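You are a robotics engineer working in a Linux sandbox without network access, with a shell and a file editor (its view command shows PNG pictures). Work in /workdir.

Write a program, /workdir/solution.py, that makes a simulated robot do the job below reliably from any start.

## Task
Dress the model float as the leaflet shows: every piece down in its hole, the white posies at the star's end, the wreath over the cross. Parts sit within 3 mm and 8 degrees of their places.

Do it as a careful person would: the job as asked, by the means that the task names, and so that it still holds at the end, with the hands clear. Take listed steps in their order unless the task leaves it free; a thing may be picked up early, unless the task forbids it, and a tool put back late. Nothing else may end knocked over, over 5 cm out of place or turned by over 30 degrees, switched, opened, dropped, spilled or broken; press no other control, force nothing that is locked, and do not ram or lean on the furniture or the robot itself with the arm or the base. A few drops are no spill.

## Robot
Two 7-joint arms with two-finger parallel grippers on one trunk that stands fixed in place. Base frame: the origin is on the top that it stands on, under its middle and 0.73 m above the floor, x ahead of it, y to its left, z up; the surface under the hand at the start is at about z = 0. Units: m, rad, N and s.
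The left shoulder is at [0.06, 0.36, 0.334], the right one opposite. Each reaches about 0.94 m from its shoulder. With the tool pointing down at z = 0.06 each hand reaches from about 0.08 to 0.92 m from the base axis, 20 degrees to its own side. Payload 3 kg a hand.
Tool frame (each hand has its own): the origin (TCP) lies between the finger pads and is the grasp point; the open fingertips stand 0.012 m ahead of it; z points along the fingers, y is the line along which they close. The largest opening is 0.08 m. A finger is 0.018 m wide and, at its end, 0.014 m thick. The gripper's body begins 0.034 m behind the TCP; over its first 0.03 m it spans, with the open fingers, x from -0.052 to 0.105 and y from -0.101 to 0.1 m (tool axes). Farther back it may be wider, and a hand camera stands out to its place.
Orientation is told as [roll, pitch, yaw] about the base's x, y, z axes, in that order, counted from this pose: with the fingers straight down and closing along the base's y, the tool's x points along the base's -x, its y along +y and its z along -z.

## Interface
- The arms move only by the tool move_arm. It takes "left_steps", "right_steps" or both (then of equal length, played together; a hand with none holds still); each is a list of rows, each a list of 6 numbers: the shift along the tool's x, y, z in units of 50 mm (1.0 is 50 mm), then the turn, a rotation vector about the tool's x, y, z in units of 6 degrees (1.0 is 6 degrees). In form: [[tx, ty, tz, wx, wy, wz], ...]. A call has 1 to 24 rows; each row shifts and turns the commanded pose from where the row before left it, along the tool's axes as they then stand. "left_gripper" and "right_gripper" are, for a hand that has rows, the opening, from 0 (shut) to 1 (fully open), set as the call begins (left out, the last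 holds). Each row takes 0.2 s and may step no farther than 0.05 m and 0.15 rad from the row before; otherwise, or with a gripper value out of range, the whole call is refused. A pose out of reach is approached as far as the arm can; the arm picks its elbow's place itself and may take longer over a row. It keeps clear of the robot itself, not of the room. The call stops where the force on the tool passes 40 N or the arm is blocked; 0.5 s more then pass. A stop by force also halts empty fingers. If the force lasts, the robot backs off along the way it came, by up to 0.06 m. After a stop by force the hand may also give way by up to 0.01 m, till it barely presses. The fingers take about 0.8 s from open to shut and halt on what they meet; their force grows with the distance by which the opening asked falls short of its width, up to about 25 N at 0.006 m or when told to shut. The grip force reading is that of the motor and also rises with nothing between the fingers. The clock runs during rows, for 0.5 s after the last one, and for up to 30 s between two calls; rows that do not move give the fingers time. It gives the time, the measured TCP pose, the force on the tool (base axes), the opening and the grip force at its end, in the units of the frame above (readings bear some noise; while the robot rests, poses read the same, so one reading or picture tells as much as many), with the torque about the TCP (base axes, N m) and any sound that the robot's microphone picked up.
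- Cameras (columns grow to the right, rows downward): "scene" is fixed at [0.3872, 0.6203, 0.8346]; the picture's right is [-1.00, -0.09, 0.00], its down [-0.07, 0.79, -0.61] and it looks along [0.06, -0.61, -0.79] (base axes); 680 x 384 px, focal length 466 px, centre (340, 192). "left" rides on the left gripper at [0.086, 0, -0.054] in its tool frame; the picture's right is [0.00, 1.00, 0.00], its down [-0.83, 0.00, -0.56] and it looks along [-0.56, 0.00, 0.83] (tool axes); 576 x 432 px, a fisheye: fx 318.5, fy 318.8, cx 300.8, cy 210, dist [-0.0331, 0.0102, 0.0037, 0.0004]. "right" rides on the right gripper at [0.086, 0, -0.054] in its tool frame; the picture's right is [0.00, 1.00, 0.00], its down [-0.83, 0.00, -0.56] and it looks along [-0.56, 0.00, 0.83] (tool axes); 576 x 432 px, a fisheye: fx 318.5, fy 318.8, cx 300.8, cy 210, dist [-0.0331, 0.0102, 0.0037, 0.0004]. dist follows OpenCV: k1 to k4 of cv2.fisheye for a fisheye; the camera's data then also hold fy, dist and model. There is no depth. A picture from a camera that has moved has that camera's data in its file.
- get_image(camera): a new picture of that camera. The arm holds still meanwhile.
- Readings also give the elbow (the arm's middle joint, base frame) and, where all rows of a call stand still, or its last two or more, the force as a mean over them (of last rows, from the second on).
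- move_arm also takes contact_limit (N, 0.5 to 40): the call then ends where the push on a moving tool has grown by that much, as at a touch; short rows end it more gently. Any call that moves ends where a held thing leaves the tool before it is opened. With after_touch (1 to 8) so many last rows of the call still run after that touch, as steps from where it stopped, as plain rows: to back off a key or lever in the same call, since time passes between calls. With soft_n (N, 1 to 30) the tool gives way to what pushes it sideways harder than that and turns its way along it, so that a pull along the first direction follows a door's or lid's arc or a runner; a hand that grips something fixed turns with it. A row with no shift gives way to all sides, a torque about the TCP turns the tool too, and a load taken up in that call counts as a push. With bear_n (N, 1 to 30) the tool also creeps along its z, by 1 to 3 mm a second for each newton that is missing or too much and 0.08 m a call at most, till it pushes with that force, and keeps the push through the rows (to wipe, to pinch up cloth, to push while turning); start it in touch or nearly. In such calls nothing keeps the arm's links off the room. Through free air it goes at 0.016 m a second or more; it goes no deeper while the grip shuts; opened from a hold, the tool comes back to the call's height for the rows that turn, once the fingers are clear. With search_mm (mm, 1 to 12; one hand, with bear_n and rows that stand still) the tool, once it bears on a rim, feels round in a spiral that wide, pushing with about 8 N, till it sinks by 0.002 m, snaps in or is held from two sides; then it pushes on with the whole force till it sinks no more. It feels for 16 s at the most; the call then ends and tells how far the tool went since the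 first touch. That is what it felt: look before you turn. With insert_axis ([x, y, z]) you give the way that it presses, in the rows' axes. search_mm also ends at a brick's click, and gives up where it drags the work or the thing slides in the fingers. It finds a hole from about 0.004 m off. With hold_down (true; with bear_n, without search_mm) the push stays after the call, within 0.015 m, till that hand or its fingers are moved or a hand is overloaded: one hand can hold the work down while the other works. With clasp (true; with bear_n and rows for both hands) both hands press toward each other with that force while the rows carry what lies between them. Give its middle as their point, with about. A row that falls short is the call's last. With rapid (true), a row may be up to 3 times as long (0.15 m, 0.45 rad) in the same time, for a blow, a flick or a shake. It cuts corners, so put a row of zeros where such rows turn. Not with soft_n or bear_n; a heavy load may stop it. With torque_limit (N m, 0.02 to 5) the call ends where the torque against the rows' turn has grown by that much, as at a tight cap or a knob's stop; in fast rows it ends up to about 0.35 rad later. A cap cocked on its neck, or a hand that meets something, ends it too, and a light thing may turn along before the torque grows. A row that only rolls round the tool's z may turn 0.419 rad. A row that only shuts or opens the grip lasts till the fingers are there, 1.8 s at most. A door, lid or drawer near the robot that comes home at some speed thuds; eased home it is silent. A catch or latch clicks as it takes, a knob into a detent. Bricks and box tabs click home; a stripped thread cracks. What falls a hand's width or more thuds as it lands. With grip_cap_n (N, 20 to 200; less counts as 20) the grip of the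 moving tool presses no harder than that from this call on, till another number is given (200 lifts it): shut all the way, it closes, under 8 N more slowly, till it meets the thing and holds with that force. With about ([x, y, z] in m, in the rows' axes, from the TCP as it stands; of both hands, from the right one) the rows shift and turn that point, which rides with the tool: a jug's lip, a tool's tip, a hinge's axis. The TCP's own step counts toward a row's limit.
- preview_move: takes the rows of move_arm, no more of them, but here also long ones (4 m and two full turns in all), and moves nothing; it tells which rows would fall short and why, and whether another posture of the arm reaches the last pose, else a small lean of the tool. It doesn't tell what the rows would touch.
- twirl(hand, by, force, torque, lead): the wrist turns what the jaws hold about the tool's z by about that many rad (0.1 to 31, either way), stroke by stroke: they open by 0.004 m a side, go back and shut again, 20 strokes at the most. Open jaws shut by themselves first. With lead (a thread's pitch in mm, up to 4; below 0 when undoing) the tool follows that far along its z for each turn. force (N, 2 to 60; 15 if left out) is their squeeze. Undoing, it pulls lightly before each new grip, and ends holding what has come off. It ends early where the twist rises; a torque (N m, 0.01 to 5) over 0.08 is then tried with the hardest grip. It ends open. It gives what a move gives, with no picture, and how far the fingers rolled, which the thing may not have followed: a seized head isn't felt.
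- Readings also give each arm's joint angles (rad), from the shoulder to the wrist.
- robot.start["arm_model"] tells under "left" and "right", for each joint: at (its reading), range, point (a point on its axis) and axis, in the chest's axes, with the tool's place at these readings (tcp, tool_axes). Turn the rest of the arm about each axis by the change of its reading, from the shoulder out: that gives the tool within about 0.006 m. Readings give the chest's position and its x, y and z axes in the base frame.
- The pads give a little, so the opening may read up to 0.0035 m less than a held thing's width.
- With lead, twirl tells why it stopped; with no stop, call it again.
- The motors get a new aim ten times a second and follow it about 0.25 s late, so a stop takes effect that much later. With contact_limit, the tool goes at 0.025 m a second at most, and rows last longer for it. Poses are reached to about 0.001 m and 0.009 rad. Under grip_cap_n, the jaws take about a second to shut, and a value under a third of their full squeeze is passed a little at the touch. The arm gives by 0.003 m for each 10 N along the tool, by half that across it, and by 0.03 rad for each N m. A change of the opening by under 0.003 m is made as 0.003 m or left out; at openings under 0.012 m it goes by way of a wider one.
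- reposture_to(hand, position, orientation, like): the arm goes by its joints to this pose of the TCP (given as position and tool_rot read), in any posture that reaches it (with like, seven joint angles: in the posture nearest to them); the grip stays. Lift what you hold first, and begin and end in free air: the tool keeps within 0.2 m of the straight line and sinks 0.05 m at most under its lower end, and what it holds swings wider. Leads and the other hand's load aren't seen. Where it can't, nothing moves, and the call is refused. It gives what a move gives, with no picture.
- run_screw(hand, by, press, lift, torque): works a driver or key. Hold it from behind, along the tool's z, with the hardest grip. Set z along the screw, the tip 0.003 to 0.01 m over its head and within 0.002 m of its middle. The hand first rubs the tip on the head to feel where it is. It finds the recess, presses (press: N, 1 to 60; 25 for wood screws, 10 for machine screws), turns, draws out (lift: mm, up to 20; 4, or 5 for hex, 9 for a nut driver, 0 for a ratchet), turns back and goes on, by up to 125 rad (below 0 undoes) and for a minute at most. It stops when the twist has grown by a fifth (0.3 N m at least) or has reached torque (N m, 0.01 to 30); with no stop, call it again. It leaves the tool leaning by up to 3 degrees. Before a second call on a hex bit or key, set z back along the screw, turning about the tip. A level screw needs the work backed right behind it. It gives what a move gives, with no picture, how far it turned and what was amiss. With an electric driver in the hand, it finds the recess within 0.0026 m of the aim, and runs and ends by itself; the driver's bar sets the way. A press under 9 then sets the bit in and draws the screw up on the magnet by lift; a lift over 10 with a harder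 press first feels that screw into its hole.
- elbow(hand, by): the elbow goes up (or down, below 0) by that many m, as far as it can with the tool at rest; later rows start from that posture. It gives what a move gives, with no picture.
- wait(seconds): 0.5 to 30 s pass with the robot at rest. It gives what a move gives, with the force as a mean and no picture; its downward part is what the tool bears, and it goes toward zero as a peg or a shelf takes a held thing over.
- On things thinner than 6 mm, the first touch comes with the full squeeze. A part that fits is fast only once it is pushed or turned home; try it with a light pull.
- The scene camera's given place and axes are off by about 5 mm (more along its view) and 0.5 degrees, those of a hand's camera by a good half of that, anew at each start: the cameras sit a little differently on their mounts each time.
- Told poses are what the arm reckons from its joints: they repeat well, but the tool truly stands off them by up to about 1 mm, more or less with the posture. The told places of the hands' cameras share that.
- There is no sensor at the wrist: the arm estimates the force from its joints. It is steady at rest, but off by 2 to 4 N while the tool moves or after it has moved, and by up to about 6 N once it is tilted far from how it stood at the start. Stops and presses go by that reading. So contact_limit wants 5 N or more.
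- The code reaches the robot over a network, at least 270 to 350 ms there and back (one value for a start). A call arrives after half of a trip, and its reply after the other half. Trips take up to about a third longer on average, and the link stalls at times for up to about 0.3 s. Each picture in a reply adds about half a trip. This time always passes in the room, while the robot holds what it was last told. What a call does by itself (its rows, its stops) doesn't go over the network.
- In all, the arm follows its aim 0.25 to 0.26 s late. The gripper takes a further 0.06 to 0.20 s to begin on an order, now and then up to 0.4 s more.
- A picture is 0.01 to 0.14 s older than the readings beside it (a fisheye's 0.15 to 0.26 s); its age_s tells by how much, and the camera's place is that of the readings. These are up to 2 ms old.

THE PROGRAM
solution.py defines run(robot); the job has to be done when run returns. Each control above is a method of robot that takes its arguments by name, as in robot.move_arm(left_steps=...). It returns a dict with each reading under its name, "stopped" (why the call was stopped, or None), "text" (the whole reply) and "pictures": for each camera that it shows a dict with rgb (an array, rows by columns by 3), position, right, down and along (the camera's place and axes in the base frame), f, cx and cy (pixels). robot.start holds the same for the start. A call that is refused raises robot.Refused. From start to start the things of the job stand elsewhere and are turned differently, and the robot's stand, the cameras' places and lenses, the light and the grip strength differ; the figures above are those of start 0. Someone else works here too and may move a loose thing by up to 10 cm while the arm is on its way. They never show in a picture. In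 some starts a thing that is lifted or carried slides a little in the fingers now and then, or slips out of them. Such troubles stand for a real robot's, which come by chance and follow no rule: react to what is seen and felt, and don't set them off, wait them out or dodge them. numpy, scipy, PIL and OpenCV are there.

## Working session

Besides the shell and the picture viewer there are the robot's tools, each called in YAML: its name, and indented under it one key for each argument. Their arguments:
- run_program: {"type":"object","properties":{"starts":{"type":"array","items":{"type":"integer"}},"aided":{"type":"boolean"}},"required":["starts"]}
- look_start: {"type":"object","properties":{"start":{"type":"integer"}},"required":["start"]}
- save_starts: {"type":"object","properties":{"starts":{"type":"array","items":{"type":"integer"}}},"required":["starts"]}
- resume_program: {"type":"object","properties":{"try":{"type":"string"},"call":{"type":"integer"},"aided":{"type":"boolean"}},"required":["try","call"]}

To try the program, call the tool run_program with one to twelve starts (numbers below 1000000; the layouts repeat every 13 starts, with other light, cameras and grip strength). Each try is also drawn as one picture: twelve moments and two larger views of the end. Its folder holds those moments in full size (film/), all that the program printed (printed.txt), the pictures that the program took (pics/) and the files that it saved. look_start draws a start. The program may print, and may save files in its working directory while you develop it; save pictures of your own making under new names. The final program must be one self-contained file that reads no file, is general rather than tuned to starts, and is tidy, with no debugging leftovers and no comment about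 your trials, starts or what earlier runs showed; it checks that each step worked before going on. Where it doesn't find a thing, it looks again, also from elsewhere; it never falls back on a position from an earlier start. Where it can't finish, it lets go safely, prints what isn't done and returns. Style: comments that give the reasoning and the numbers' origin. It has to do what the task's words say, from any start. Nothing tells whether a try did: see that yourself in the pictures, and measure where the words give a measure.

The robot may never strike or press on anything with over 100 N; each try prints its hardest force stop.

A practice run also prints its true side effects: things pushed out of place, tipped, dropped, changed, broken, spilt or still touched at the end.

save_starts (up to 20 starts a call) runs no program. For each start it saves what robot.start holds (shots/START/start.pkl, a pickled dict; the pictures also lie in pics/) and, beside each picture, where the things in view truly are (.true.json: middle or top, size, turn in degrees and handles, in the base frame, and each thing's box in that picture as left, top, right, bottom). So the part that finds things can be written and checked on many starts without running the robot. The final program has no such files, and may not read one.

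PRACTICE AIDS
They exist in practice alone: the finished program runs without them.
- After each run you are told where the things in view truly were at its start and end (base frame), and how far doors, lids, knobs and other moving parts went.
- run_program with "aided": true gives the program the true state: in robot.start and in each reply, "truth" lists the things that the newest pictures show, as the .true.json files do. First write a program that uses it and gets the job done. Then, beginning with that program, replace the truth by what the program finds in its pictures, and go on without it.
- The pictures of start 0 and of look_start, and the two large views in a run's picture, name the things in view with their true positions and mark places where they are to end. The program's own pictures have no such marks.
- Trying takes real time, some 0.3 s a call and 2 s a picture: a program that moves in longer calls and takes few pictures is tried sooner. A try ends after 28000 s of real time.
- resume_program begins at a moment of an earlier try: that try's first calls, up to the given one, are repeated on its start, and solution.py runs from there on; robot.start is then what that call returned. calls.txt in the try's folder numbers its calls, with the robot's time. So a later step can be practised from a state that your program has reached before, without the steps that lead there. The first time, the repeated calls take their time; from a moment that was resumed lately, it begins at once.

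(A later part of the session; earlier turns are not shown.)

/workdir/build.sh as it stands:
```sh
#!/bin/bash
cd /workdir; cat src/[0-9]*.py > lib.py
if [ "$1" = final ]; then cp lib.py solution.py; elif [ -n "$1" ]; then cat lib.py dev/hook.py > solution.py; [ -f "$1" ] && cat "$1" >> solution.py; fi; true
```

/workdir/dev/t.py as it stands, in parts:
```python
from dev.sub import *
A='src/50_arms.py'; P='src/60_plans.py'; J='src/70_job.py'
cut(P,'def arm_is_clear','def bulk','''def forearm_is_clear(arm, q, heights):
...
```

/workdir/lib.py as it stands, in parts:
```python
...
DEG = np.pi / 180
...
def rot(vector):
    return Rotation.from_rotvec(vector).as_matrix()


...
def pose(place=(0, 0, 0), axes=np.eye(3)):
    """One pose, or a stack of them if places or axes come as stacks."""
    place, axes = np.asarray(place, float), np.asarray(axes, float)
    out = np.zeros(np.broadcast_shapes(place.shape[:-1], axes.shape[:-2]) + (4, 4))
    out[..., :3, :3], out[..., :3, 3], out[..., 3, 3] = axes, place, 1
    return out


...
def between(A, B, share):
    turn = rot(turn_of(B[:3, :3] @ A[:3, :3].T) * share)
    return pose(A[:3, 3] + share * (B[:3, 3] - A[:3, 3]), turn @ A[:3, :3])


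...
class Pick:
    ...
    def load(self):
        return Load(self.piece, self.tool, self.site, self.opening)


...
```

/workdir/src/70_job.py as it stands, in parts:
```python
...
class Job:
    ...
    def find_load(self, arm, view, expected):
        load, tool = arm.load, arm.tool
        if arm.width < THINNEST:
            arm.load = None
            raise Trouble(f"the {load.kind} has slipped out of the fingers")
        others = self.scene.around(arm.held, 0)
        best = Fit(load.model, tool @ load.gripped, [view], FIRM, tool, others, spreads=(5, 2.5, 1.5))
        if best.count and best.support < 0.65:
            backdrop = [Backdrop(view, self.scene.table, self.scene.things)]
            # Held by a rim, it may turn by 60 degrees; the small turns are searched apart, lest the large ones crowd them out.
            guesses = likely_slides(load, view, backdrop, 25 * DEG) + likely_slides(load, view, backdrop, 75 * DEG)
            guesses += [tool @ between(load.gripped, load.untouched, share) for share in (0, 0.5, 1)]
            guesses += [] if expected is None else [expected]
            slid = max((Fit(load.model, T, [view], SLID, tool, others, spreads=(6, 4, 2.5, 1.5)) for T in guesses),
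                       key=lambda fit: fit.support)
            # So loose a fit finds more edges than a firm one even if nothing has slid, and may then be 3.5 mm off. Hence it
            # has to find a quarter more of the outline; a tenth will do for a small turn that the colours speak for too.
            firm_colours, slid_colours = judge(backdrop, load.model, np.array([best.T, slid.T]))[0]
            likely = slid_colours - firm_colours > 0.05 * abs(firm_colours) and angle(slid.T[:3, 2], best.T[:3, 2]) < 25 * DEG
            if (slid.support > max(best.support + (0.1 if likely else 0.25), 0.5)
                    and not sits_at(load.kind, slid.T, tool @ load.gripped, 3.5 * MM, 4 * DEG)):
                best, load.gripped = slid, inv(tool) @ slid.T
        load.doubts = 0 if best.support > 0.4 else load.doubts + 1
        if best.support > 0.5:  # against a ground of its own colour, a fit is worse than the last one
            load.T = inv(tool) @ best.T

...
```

View /workdir/pics/a.png

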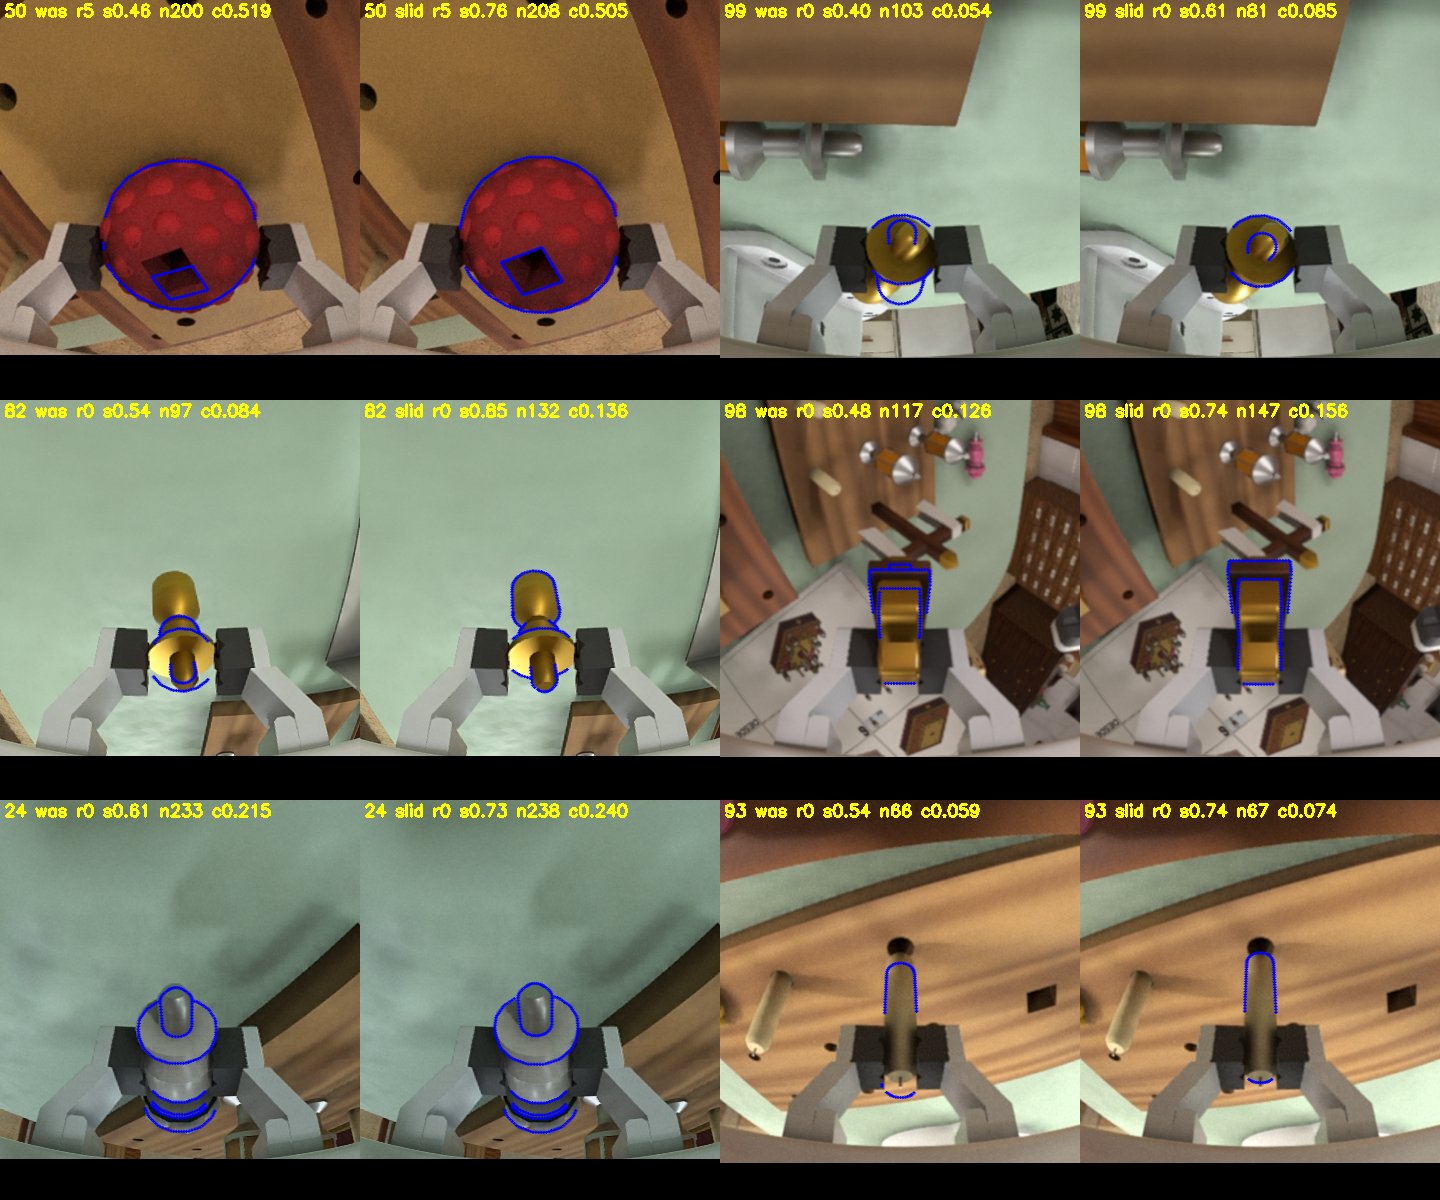

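```bash
cd /workdir && export OMP_NUM_THREADS=1 OPENBLAS_NUM_THREADS=1 && python - <<'E'
from dev.sub import *
f='src/70_job.py'
sub(f,'''            guesses += [tool @ between(load.gripped, load.untouched, share) for share in (0, 0.5, 1)]
''','''            guesses += [tool @ pose((0, 0, 0), rot((0, turn * DEG, 0))) @ load.gripped for turn in (-15, 15)]
            guesses += [tool @ between(load.gripped, load.untouched, share) for share in (0, 0.5, 1)]
''')
E
./build.sh; python -m dev.slides3 0 | tr '\n' ';'; python -m dev.slides3 1 | tr '\n' ';'; echo; time python -m dev.sim 5 12 22 2>&1 | tail -20 | cut -c1-200
```

```text
6 53 72 candl d14 a1  0.5s;16 54 83 candl d2 a16  0.5s;24 55 151 white d6 a2  0.6s;26 55 183 lante d4 a2  0.7s;46 59 161 taper d5 a9  0.3s;50 60 48 mound d3 a16  0.7s;52 60 60 knock d7 a4  0.5s;82 61 194 candl d3 a33  0.4s;84 61 300 taper d1 a4  0.5s;92 63 196 taper d1 a4  0.4s;98 64 98 knock d5 a5  0.4s;104 64 254 taper d5 a14  0.4s;3 52 169 taper d0 a4  0.4s;5 53 42 candl d1 a38  0.4s;11 53 135 white d4 a1  0.6s;13 53 203 taper d1 a7  0.5s;17 54 84 candl d1 a20  0.4s;19 54 162 lante d14 a8  0.6s;29 55 219 taper d1 a6  0.5s;35 57 150 lante d7 a7  0.7s;51 60 59 knock d2 a19  0.5s;55 60 166 lante d16 a0  0.6s;61 61 119 candl d3 a56  0.5s;81 61 190 candl d5 a57  0.5s;89 62 140 white d4 a1  0.7s;91 63 117 candl d2 a9  0.5s;93 63 201 taper d6 a2  0.5s;97 64 94 knock d4 a2  0.3s;99 64 134 candl d2 a17  0.4s;
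5 robot t 1071 calls 376 repostures 109 cpu 105
start 12
   handover knocker right
   handover candlestick right
   handover candlestick right
   MOVED lantern [ 43. 159.   0.] tilt 88
   handover lantern right
The float is dressed.
12 robot t 1123 calls 397 repostures 119 cpu 124
start 22
   handover candlestick right
   hover failed r foot2 m2.0 tilt22 pitch113 [132. 263.  11.]
Setback: seen from near by, the candlestick can't be got at.
   MOVED lantern [ 530. -440.    0.] tilt 88
   GAP 0.009 right [ 32. 143. 183.]
   MOVED lantern [ 42. 159.   0.] tilt 88
   handover candlestick right
   handover lantern right
The float is dressed.
22 robot t 1185 calls 415 repostures 130 cpu 144
real	6m16.113s
user	6m14.164s
sys	0m0.865s
```

```bash
cd /workdir && ./build.sh dev && rm -rf bak/src_run021 && cp -r src bak/src_run021 && df -h /workdir | tail -1
```

```text
/dev/vda        252G   11G   71G  13% /
```

run_program:
  starts: [67,70,71,73,74,75,77]

```text
start 67: the program ran to its end; ended at 1452 s after 906 calls; force stops 0; side effects: none; picture: runs/021_start67/film.png
truly, at the start (base frame, m): model float middle [0.399, -0.036, 0.054], turned 150.0 degrees; white posy middle [0.684, -0.294, 0.013], turned 168.0 degrees; pink posy middle [0.657, -0.346, 0.013], turned -99.0 degrees; brass knocker middle [0.69, -0.004, 0.009], turned -42.0 degrees; gilt candlestick middle [0.736, -0.223, 0.026], turned -63.0 degrees; gilt candlestick middle [0.765, -0.188, 0.026], turned -125.0 degrees; little taper middle [0.581, -0.116, 0.037], turned 135.0 degrees; little lantern middle [0.621, -0.252, 0.054], turned 135.0 degrees; little lantern middle [0.577, -0.208, 0.054], turned 135.0 degrees; little taper middle [0.533, -0.164, 0.037], turned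 135.0 degrees; wooden cross middle [0.529, -0.256, 0.076], turned 135.0 degrees; yellow wreath middle [0.346, 0.19, 0.027], turned 133.0 degrees; pink posy middle [0.304, 0.235, 0.044], turned 133.0 degrees; white posy middle [0.261, 0.28, 0.044], turned 133.0 degrees; little taper middle [0.296, 0.143, 0.037], turned 133.0 degrees; gilt candlestick middle [0.254, 0.189, 0.034], turned 133.0 degrees
truly, at the end (base frame, m): model float middle [0.399, -0.036, 0.054], turned 150.0 degrees; white posy middle [0.351, 0.046, 0.104], turned -97.0 degrees; pink posy middle [0.305, -0.033, 0.104], turned -157.0 degrees; brass knocker middle [0.463, 0.074, 0.089], turned -29.0 degrees; gilt candlestick middle [0.465, 0.009, 0.122], turned -31.0 degrees; gilt candlestick middle [0.406, 0.044, 0.122], turned -88.0 degrees; little taper middle [0.465, 0.009, 0.166], turned 140.0 degrees; little lantern middle [0.391, 0.115, 0.114], turned -176.0 degrees; little lantern middle [0.534, 0.032, 0.114], turned 159.0 degrees; little taper middle [0.406, 0.044, 0.166], turned -136.0 degrees; wooden cross middle [0.399, -0.036, 0.185], turned 150.0 degrees; yellow wreath middle [0.399, -0.035, 0.228], turned 100.0 degrees; pink posy middle [0.448, -0.118, 0.104], turned 89.0 degrees; white posy middle [0.494, -0.037, 0.104], turned 89.0 degrees; little taper middle [0.333, -0.081, 0.166], turned 131.0 degrees; gilt candlestick middle [0.392, -0.115, 0.122], turned 93.0 degrees
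[607] Setback: the hands met.
[619] Setback: the hands met.
[730] Setback: the board isn't where it was.
[906] The float is dressed.
[906] END cpu 201 rss 301 MB t 1451

start 70: the program ran to its end; ended at 1441 s after 928 calls; force stops 0; side effects: may white on the floor; picture: runs/021_start70/film.png
truly, at the start (base frame, m): model float middle [0.384, -0.036, 0.054], turned 130.0 degrees; white posy middle [0.658, -0.312, 0.013], turned 96.0 degrees; pink posy middle [0.787, -0.203, 0.013], turned -69.0 degrees; brass knocker middle [0.548, -0.065, 0.009], turned -148.0 degrees; gilt candlestick middle [0.669, -0.204, 0.034], turned 135.0 degrees; gilt candlestick middle [0.579, -0.38, 0.026], turned -125.0 degrees; little taper middle [0.581, -0.116, 0.037], turned 135.0 degrees; little lantern middle [0.621, -0.252, 0.054], turned 135.0 degrees; little lantern middle [0.577, -0.208, 0.054], turned 135.0 degrees; little taper middle [0.533, -0.164, 0.037], turned 135.0 degrees; wooden cross middle [0.529, -0.256, 0.076], turned 135.0 degrees; yellow wreath middle [0.354, 0.201, 0.027], turned 136.0 degrees; pink posy middle [0.309, 0.244, 0.044], turned 136.0 degrees; white posy middle [0.265, 0.287, 0.044], turned 136.0 degrees; little taper middle [0.307, 0.152, 0.037], turned 136.0 degrees; gilt candlestick middle [0.262, 0.195, 0.034], turned 136.0 degrees
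truly, at the end (base frame, m): model float middle [0.384, -0.036, 0.054], turned 130.0 degrees; white posy middle [0.473, -0.07, 0.104], turned -136.0 degrees; pink posy middle [0.295, -0.003, 0.104], turned 64.0 degrees; brass knocker middle [0.481, 0.046, 0.089], turned 131.0 degrees; gilt candlestick middle [0.351, -0.109, 0.122], turned 170.0 degrees; gilt candlestick middle [0.461, -0.015, 0.122], turned -90.0 degrees; little taper middle [0.581, -0.116, 0.037], turned 135.0 degrees; little lantern middle [0.621, -0.252, 0.054], turned 135.0 degrees; little lantern middle [0.577, -0.208, 0.054], turned 135.0 degrees; little taper middle [0.533, -0.164, 0.037], turned 135.0 degrees; wooden cross middle [0.529, -0.256, 0.076], turned 135.0 degrees; yellow wreath middle [0.354, 0.201, 0.027], turned 136.0 degrees; pink posy middle [0.403, -0.13, 0.104], turned 100.0 degrees; white posy middle [0.728, 0.104, -0.717], turned -74.0 degrees; little taper middle [0.307, 0.152, 0.037], turned 136.0 degrees; gilt candlestick middle [0.417, 0.037, 0.122], turned 111.0 degrees
[207] Setback: the candlestick has slipped out of the fingers.
[410] Setback: the right hand didn't get to its aim: stopped (right hand): the held thing left the tool; the commanded pose is now the m
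[601] Setback: no white posy is to be seen.
[709] Setback: no white posy is to be seen.
[802] Setback: no white posy is to be seen.
[808] Setback: the left camera couldn't look over the table.
[814] Setback: the left camera couldn't look over the table.
[820] Setback: the left camera couldn't look over the table.
[826] Setback: the left camera couldn't look over the table.
[832] Setback: the left camera couldn't look over the table.
[838] Setback: the left camera couldn't look over the table.
[844] Setback: the left camera couldn't look over the table.
[850] Setback: the left camera couldn't look over the table.
[856] Setback: the left camera couldn't look over the table.
[862] Setback: the left camera couldn't look over the table.
[868] Setback: the left camera couldn't look over the table.
[874] Setback: the left camera couldn't look over the table.
[880] Setback: the left camera couldn't look over the table.
[886] Setback: the left camera couldn't look over the table.
[892] Setback: the left camera couldn't look over the table.
[898] Setback: the left camera couldn't look over the table.
[904] Setback: the left camera couldn't look over the table.
[910] Setback: the left camera couldn't look over the table.
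[916] Setback: the left camera couldn't look over the table.
[922] Setback: the left camera couldn't look over the table.
[928] Setback: the left camera couldn't look over the table.
ABORTED at 928 t 1369.1 seated 9

start 71: the program ran to its end; ended at 1495 s after 916 calls; force stops 0; side effects: none; picture: runs/021_start71/film.png
truly, at the start (base frame, m): model float middle [0.429, 0.018, 0.054], turned 138.0 degrees; white posy middle [0.717, -0.156, 0.044], turned 135.0 degrees; pink posy middle [0.704, -0.24, 0.013], turned -17.0 degrees; brass knocker middle [0.575, -0.025, 0.009], turned 28.0 degrees; gilt candlestick middle [0.647, -0.329, 0.026], turned 178.0 degrees; gilt candlestick middle [0.625, -0.16, 0.034], turned 135.0 degrees; little taper middle [0.581, -0.116, 0.037], turned 135.0 degrees; little lantern middle [0.621, -0.252, 0.054], turned 135.0 degrees; little lantern middle [0.577, -0.208, 0.054], turned 135.0 degrees; little taper middle [0.533, -0.164, 0.037], turned 135.0 degrees; wooden cross middle [0.529, -0.256, 0.076], turned 135.0 degrees; yellow wreath middle [0.353, 0.212, 0.027], turned 137.0 degrees; pink posy middle [0.364, 0.316, 0.013], turned -36.0 degrees; white posy middle [0.3, 0.072, 0.027], turned 147.0 degrees; little taper middle [0.307, 0.162, 0.037], turned 137.0 degrees; gilt candlestick middle [0.261, 0.204, 0.034], turned 137.0 degrees
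truly, at the end (base frame, m): model float middle [0.429, 0.017, 0.054], turned 138.0 degrees; white posy middle [0.522, -0.004, 0.104], turned 154.0 degrees; pink posy middle [0.337, 0.038, 0.104], turned -28.0 degrees; brass knocker middle [0.514, 0.112, 0.089], turned 139.0 degrees; gilt candlestick middle [0.503, 0.048, 0.122], turned -149.0 degrees; gilt candlestick middle [0.451, 0.094, 0.122], turned 160.0 degrees; little taper middle [0.503, 0.048, 0.166], turned 150.0 degrees; little lantern middle [0.575, 0.057, 0.114], turned 149.0 degrees; little lantern middle [0.451, 0.168, 0.114], turned 168.0 degrees; little taper middle [0.406, -0.059, 0.166], turned 175.0 degrees; wooden cross middle [0.429, 0.017, 0.185], turned 138.0 degrees; yellow wreath middle [0.429, 0.017, 0.228], turned 127.0 degrees; pink posy middle [0.46, -0.073, 0.104], turned 72.0 degrees; white posy middle [0.398, 0.107, 0.104], turned 82.0 degrees; little taper middle [0.356, -0.013, 0.166], turned 128.0 degrees; gilt candlestick middle [0.406, -0.059, 0.122], turned 98.0 degrees
[101] Setback: the fingers didn't close on the white posy as they should.
[916] The float is dressed.
[916] END cpu 238 rss 283 MB t 1495

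start 73: the program ran to its end; ended at 1411 s after 839 calls; force stops 0; side effects: none; picture: runs/021_start73/film.png
truly, at the start (base frame, m): model float middle [0.422, -0.003, 0.054], turned -50.0 degrees; white posy middle [0.75, -0.22, 0.013], turned 54.0 degrees; pink posy middle [0.654, -0.295, 0.019], turned 52.0 degrees; brass knocker middle [0.556, -0.053, 0.009], turned 40.0 degrees; gilt candlestick middle [0.73, -0.236, 0.026], turned 95.0 degrees; gilt candlestick middle [0.684, -0.257, 0.026], turned 163.0 degrees; little taper middle [0.581, -0.116, 0.037], turned 135.0 degrees; little lantern middle [0.621, -0.252, 0.054], turned 135.0 degrees; little lantern middle [0.577, -0.208, 0.054], turned 135.0 degrees; little taper middle [0.533, -0.164, 0.037], turned 135.0 degrees; wooden cross middle [0.529, -0.256, 0.076], turned 135.0 degrees; yellow wreath middle [0.356, 0.205, 0.027], turned 135.0 degrees; pink posy middle [0.313, 0.249, 0.044], turned 135.0 degrees; white posy middle [0.269, 0.293, 0.044], turned 135.0 degrees; little taper middle [0.308, 0.157, 0.037], turned 135.0 degrees; gilt candlestick middle [0.264, 0.201, 0.034], turned 135.0 degrees
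truly, at the end (base frame, m): model float middle [0.421, -0.004, 0.054], turned -50.0 degrees; white posy middle [0.439, -0.098, 0.104], turned -67.0 degrees; pink posy middle [0.509, -0.039, 0.104], turned 89.0 degrees; brass knocker middle [0.324, -0.085, 0.089], turned -50.0 degrees; gilt candlestick middle [0.387, -0.076, 0.122], turned 124.0 degrees; gilt candlestick middle [0.344, -0.023, 0.122], turned -161.0 degrees; little taper middle [0.387, -0.076, 0.166], turned 151.0 degrees; little lantern middle [0.271, -0.02, 0.114], turned -172.0 degrees; little lantern middle [0.376, -0.149, 0.114], turned 152.0 degrees; little taper middle [0.344, -0.023, 0.166], turned 162.0 degrees; wooden cross middle [0.421, -0.005, 0.185], turned 130.0 degrees; yellow wreath middle [0.422, -0.005, 0.228], turned 113.0 degrees; pink posy middle [0.404, 0.089, 0.104], turned 122.0 degrees; white posy middle [0.333, 0.031, 0.104], turned 97.0 degrees; little taper middle [0.499, 0.015, 0.166], turned 109.0 degrees; gilt candlestick middle [0.456, 0.068, 0.122], turned 115.0 degrees
[119] Setback: the mound doesn't go into its place.
[133] Setback: the mound doesn't go into its place.
[147] Setback: the mound doesn't go into its place.
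[839] The float is dressed.
[839] END cpu 200 rss 281 MB t 1411

start 74: the program ran to its end; ended at 1747 s after 984 calls; force stops 0; side effects: none; picture: runs/021_start74/film.png
truly, at the start (base frame, m): model float middle [0.417, -0.004, 0.054], turned -28.0 degrees; white posy middle [0.717, -0.156, 0.044], turned 135.0 degrees; pink posy middle [0.673, -0.112, 0.044], turned 135.0 degrees; brass knocker middle [0.629, -0.068, 0.029], turned 135.0 degrees; gilt candlestick middle [0.654, -0.305, 0.026], turned -41.0 degrees; gilt candlestick middle [0.73, -0.252, 0.011], turned 48.0 degrees; little taper middle [0.581, -0.116, 0.037], turned 135.0 degrees; little lantern middle [0.621, -0.252, 0.054], turned 135.0 degrees; little lantern middle [0.577, -0.208, 0.054], turned 135.0 degrees; little taper middle [0.533, -0.164, 0.037], turned 135.0 degrees; wooden cross middle [0.529, -0.256, 0.076], turned 135.0 degrees; yellow wreath middle [0.356, 0.205, 0.027], turned 135.0 degrees; pink posy middle [0.313, 0.249, 0.044], turned 135.0 degrees; white posy middle [0.269, 0.293, 0.044], turned 135.0 degrees; little taper middle [0.308, 0.157, 0.037], turned 135.0 degrees; gilt candlestick middle [0.264, 0.201, 0.034], turned 135.0 degrees
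truly, at the end (base frame, m): model float middle [0.417, -0.004, 0.054], turned -28.0 degrees; white posy middle [0.323, -0.006, 0.104], turned 177.0 degrees; pink posy middle [0.366, 0.075, 0.104], turned 171.0 degrees; brass knocker middle [0.358, -0.116, 0.089], turned 153.0 degrees; gilt candlestick middle [0.354, -0.052, 0.122], turned 3.0 degrees; gilt candlestick middle [0.422, 0.075, 0.122], turned 71.0 degrees; little taper middle [0.354, -0.052, 0.166], turned 145.0 degrees; little lantern middle [0.431, -0.156, 0.114], turned 153.0 degrees; little lantern middle [0.284, -0.078, 0.114], turned 171.0 degrees; little taper middle [0.481, 0.043, 0.166], turned 165.0 degrees; wooden cross middle [0.418, -0.004, 0.185], turned 153.0 degrees; yellow wreath middle [0.417, -0.004, 0.228], turned 106.0 degrees; pink posy middle [0.513, -0.003, 0.104], turned 108.0 degrees; white posy middle [0.469, -0.085, 0.104], turned 84.0 degrees; little taper middle [0.422, 0.075, 0.166], turned 106.0 degrees; gilt candlestick middle [0.414, -0.084, 0.122], turned 96.0 degrees
[617] Setback: the hand met something on its way to the lantern.
[879] Setback: the cross doesn't go into its place.
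[893] Setback: the cross doesn't go into its place.
[909] Setback: the cross didn't stay in its place.
[984] The float is dressed.
[984] END cpu 296 rss 304 MB t 1746

start 75: the program ran to its end; ended at 1532 s after 940 calls; force stops 0; side effects: none; picture: runs/021_start75/film.png
truly, at the start (base frame, m): model float middle [0.433, 0.01, 0.054], turned 143.0 degrees; white posy middle [0.793, -0.169, 0.013], turned 142.0 degrees; pink posy middle [0.677, -0.269, 0.013], turned 130.0 degrees; brass knocker middle [0.754, -0.06, 0.009], turned -61.0 degrees; gilt candlestick middle [0.758, -0.201, 0.026], turned -106.0 degrees; gilt candlestick middle [0.558, -0.388, 0.026], turned 104.0 degrees; little taper middle [0.581, -0.116, 0.037], turned 135.0 degrees; little lantern middle [0.621, -0.252, 0.054], turned 135.0 degrees; little lantern middle [0.462, -0.164, 0.047], turned -122.0 degrees; little taper middle [0.533, -0.164, 0.037], turned 135.0 degrees; wooden cross middle [0.529, -0.256, 0.076], turned 135.0 degrees; yellow wreath middle [0.356, 0.205, 0.027], turned 135.0 degrees; pink posy middle [0.313, 0.249, 0.044], turned 135.0 degrees; white posy middle [0.269, 0.293, 0.044], turned 135.0 degrees; little taper middle [0.308, 0.157, 0.037], turned 135.0 degrees; gilt candlestick middle [0.264, 0.201, 0.034], turned 135.0 degrees
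truly, at the end (base frame, m): model float middle [0.433, 0.01, 0.054], turned 143.0 degrees; white posy middle [0.394, 0.096, 0.104], turned 177.0 degrees; pink posy middle [0.338, 0.022, 0.104], turned 136.0 degrees; brass knocker middle [0.508, 0.112, 0.089], turned 143.0 degrees; gilt candlestick middle [0.449, 0.088, 0.122], turned -63.0 degrees; gilt candlestick middle [0.504, 0.048, 0.122], turned 147.0 degrees; little taper middle [0.503, 0.047, 0.166], turned 156.0 degrees; little lantern middle [0.575, 0.062, 0.114], turned 167.0 degrees; little lantern middle [0.423, -0.141, 0.114], turned -136.0 degrees; little taper middle [0.417, -0.068, 0.166], turned 170.0 degrees; wooden cross middle [0.432, 0.01, 0.185], turned 143.0 degrees; yellow wreath middle [0.432, 0.009, 0.228], turned 123.0 degrees; pink posy middle [0.472, -0.077, 0.104], turned 93.0 degrees; white posy middle [0.527, -0.003, 0.104], turned 101.0 degrees; little taper middle [0.362, -0.027, 0.166], turned 121.0 degrees; gilt candlestick middle [0.417, -0.068, 0.122], turned 101.0 degrees
[128] Setback: the knocker isn't where it was.
[940] The float is dressed.
[940] END cpu 238 rss 278 MB t 1531

start 77: the program ran to its end; ended at 1670 s after 967 calls; force stops 0; side effects: none; picture: runs/021_start77/film.png
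truly, at the start (base frame, m): model float middle [0.455, 0.01, 0.054], turned -41.0 degrees; white posy middle [0.66, -0.297, 0.013], turned 84.0 degrees; pink posy middle [0.651, -0.383, 0.013], turned 110.0 degrees; brass knocker middle [0.743, -0.083, 0.009], turned 6.0 degrees; gilt candlestick middle [0.669, -0.211, 0.034], turned 133.0 degrees; gilt candlestick middle [0.732, -0.248, 0.026], turned 132.0 degrees; little taper middle [0.585, -0.12, 0.037], turned 133.0 degrees; little lantern middle [0.619, -0.257, 0.054], turned 133.0 degrees; little lantern middle [0.577, -0.212, 0.054], turned 133.0 degrees; little taper middle [0.535, -0.166, 0.037], turned 133.0 degrees; wooden cross middle [0.527, -0.258, 0.076], turned 133.0 degrees; yellow wreath middle [0.356, 0.205, 0.027], turned 135.0 degrees; pink posy middle [0.313, 0.249, 0.044], turned 135.0 degrees; white posy middle [0.351, 0.313, 0.013], turned -79.0 degrees; little taper middle [0.308, 0.157, 0.037], turned 135.0 degrees; gilt candlestick middle [0.057, 0.185, 0.011], turned -149.0 degrees
truly, at the end (base frame, m): model float middle [0.455, 0.01, 0.054], turned -41.0 degrees; white posy middle [0.362, 0.029, 0.104], turned 3.0 degrees; pink posy middle [0.548, -0.01, 0.104], turned -36.0 degrees; brass knocker middle [0.372, -0.086, 0.089], turned -41.0 degrees; gilt candlestick middle [0.434, -0.067, 0.122], turned 155.0 degrees; gilt candlestick middle [0.383, -0.022, 0.122], turned 168.0 degrees; little taper middle [0.383, -0.023, 0.166], turned 145.0 degrees; little lantern middle [0.309, -0.032, 0.114], turned 179.0 degrees; little lantern middle [0.475, 0.161, 0.114], turned 159.0 degrees; little taper middle [0.528, 0.041, 0.166], turned 142.0 degrees; wooden cross middle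 [0.455, 0.01, 0.185], turned 139.0 degrees; yellow wreath middle [0.456, 0.01, 0.228], turned 109.0 degrees; pink posy middle [0.423, 0.098, 0.104], turned 101.0 degrees; white posy middle [0.488, -0.079, 0.104], turned 73.0 degrees; little taper middle [0.476, 0.086, 0.166], turned 106.0 degrees; gilt candlestick middle [0.528, 0.042, 0.122], turned 112.0 degrees
[549] Setback: the right hand didn't get to its aim: stopped in row 2 (right hand): the held thing left the tool; the commanded pose is 
[967] The float is dressed.
[967] END cpu 255 rss 310 MB t 1670
```

```bash
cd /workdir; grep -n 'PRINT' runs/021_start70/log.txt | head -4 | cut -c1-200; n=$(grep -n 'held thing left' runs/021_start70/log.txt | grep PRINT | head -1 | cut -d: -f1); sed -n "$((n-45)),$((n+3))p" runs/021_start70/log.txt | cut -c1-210
```

```text
366:PRINT Setback: the candlestick has slipped out of the fingers.
730:PRINT Setback: the right hand didn't get to its aim: stopped (right hand): the held thing left the tool; the commanded pose is now the measured one.
1008:PRINT Setback: no white posy is to be seen.
1148:PRINT Setback: no white posy is to be seen.
      fit confirm board n106 s0.83 w0.80 d[0.2 0.3 0. ] r[ 0.  -0.   0.1] 
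    [384] t658 r move n3 cont=6 [ 403.1 -128.3  141.3] q [ 0.5 -0.   0.1  2.7  0.   0.5 -0.5] F [0. 2. 1.] w27.7   
    [385] look right v115
      fit find_load pink posy n213 s0.65 w0.67 d[-0.1  0.5  0. ] r[ 0.   0.3 -0.1] 
      load pink posy [ 0.3  0.5 45.2] [-0.   -0.01 -1.  ] doubts 0
      fit confirm float n253 s0.71 w0.71 d[ 0.4 -0.2  0. ] r[ 0.  -0.  -0.2] 
      fit confirm board n12 s0.97 w0.98 d[-0.1  1.   0. ] r[ 0.  -0.   0.1] 
      fit confirm board n96 s0.78 w0.75 d[ 0.1 -0.7  0. ] r[ 0.  -0.  -0.1] 
    [387] t660 r move n6 cont=6 [ 402.9 -128.9  125. ] q [ 0.5  0.   0.1  2.7 -0.   0.4 -0.5] F [-1.  1.  5.] w27.7   
    [388] look right v116
      fit find_load pink posy n203 s0.63 w0.59 d[0.4 1.  0. ] r[ 0.1  0.1 -0.1] 
      load pink posy [-0.5  0.3 45.2] [ 0. -0. -1.] doubts 0
> let_go right  
    [389] t663 r move n1 grip=0.45 [ 402.8 -129.1  124.9] q [ 0.5  0.   0.1  2.7 -0.   0.4 -0.5] F [-0.  1. -0.] w35.6   
    [390] t665 r move n6 [ 402.3 -128.8  173.8] q [ 0.5 -0.1  0.1  2.7  0.   0.6 -0.5] F [0. 2. 0.] w35.6   
    [391] look right v117
      fit shows pink posy n182 s0.71 w0.69 d[0.2 0.  0. ] r[-0.  -0.2 -0.6] 
  chose <white posy [264. 288.  43.] right head45 m9.0 tilt0 op36 sk0 ptilt0> 1.6s
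> take <white posy [264. 288.  43.] right head45 m9.0 tilt0 op36 sk0 ptilt0> 
    [392] t670 l repo n0 [504.1 572.4 406.1] q [ 0.4 -0.3 -0.8  2.1  0.   1.3 -0.8] F [0. 1. 1.] w79.9   
    [394] t672 r move n1 [ 402.9 -129.1  186.4] q [ 0.5 -0.1  0.1  2.7  0.   0.6 -0.5] F [-0.  0. -0.] w35.6   
    [395] t674 r repo n0 [265.8 278.6 187.2] q [ 0.9  0.7  0.5  1.6 -0.4  1.2 -0.3] F [-0.  1.  0.] w35.6   
    [397] t676 r move n1 grip=1.0 [266.2 278.  156.9] q [ 0.9  0.7  0.5  1.6 -0.4  1.1 -0.3] F [0. 0. 1.] w79.9   
    [398] look right v118
      fit confirm board n98 s0.81 w0.80 d[ 0.3  0.3 -0. ] r[-0. -0. -0.] 
      fit measure lantern n97 s0.71 w0.69 d[ 0.9 -0.3 -0. ] r[-0.   0.  -0.2] 
      fit measure wreath n123 s0.71 w0.72 d[ 0. -0.  0.] r[ 0.  -0.  -0.5] 
      fit measure white posy n134 s0.70 w0.71 d[ 0.6 -1.1 -0. ] r[ 0.   0.  -0.3] 
  chose <white posy [265. 287.  43.] right head45 m9.0 tilt0 op36 sk0 ptilt0> 1.1s
    [400] t680 r move n6 grip=0.45 [264.3 286.  120.6] q [ 0.9  0.7  0.4  1.7 -0.4  0.8 -0.2] F [-1. -0.  0.] w36.0   
    [401] look right v119
      fit confirm board n85 s0.83 w0.82 d[-0.2  0.  -0. ] r[-0.   0.  -0.1] 
      fit measure lantern n97 s0.72 w0.69 d[ 0.3 -0.1 -0. ] r[-0.   0.  -0.3] 
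      fit measure wreath n246 s0.72 w0.71 d[0.1 0.1 0. ] r[ 0.  -0.  -0.2] 
      fit measure white posy n171 s0.67 w0.65 d[-0.1  0.4  0. ] r[ 0.   0.  -2.4] 
    [403] t684 r move n4 cont=6 [264.3 287.7  64.7] q [ 0.9  0.8  0.4  1.7 -0.4  0.8 -0.1] F [-0.  2.  0.] w36.0   
    [404] t685 r move n1 grip=0.0 [264.4 287.8  64.4] q [ 0.9  0.8  0.4  1.7 -0.4  0.8 -0.2] F [-0.  2.  0.] w27.7   
    [405] t687 r move n6 [264.6 288.   94.8] q [ 0.9  0.8  0.4  1.7 -0.4  0.8 -0.2] F [-1.  1.  1.] w27.7   
    [406] look right v120
      fit find_load white posy n214 s0.71 w0.70 d[-0.1 -0.3  0. ] r[-0.1 -0.1  0.2] 
      load white posy [ 0.8  0.1 44.4] [-0.  0. -1.] doubts 0
> seat right white posy@[-83. -46.] 
    [408] t690 r move n3 [263.5 287.5 194.7] q [ 0.8  0.6  0.5  1.7 -0.3  1.  -0.2] F [-0. -0.  1.] w27.7   
    OTHER POSTURE [ 0.4   0.17  0.3   1.96 -0.21  1.05 -0.41] [ 0.21 -0.    0.25  2.08 -0.16  1.11 -0.49]
    [410] t693 r repo n0 [524.1  -2.7 292.9] q [ 0.4  0.2  0.3  2.  -0.2  1.1 -0.4] F [-1.  1.  1.] w0.0 stopped (right hand): the held thing left the tool  
PRINT Setback: the right hand didn't get to its aim: stopped (right hand): the held thing left the tool; the commanded pose is now the measured one.
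> survey
    [412] t695 r move n1 [523.9  -2.6 322.7] q [ 0.4  0.1  0.3  1.9 -0.2  1.1 -0.4] F [-0.  2. -0.] w0.0   
    [413] t698 r repo n0 [ 391.6 -514.9  387.4] q [-0.4 -0.6 -0.   2.5 -0.   1.2 -0.8] F [-1.  1.  1.] w0.0   
```

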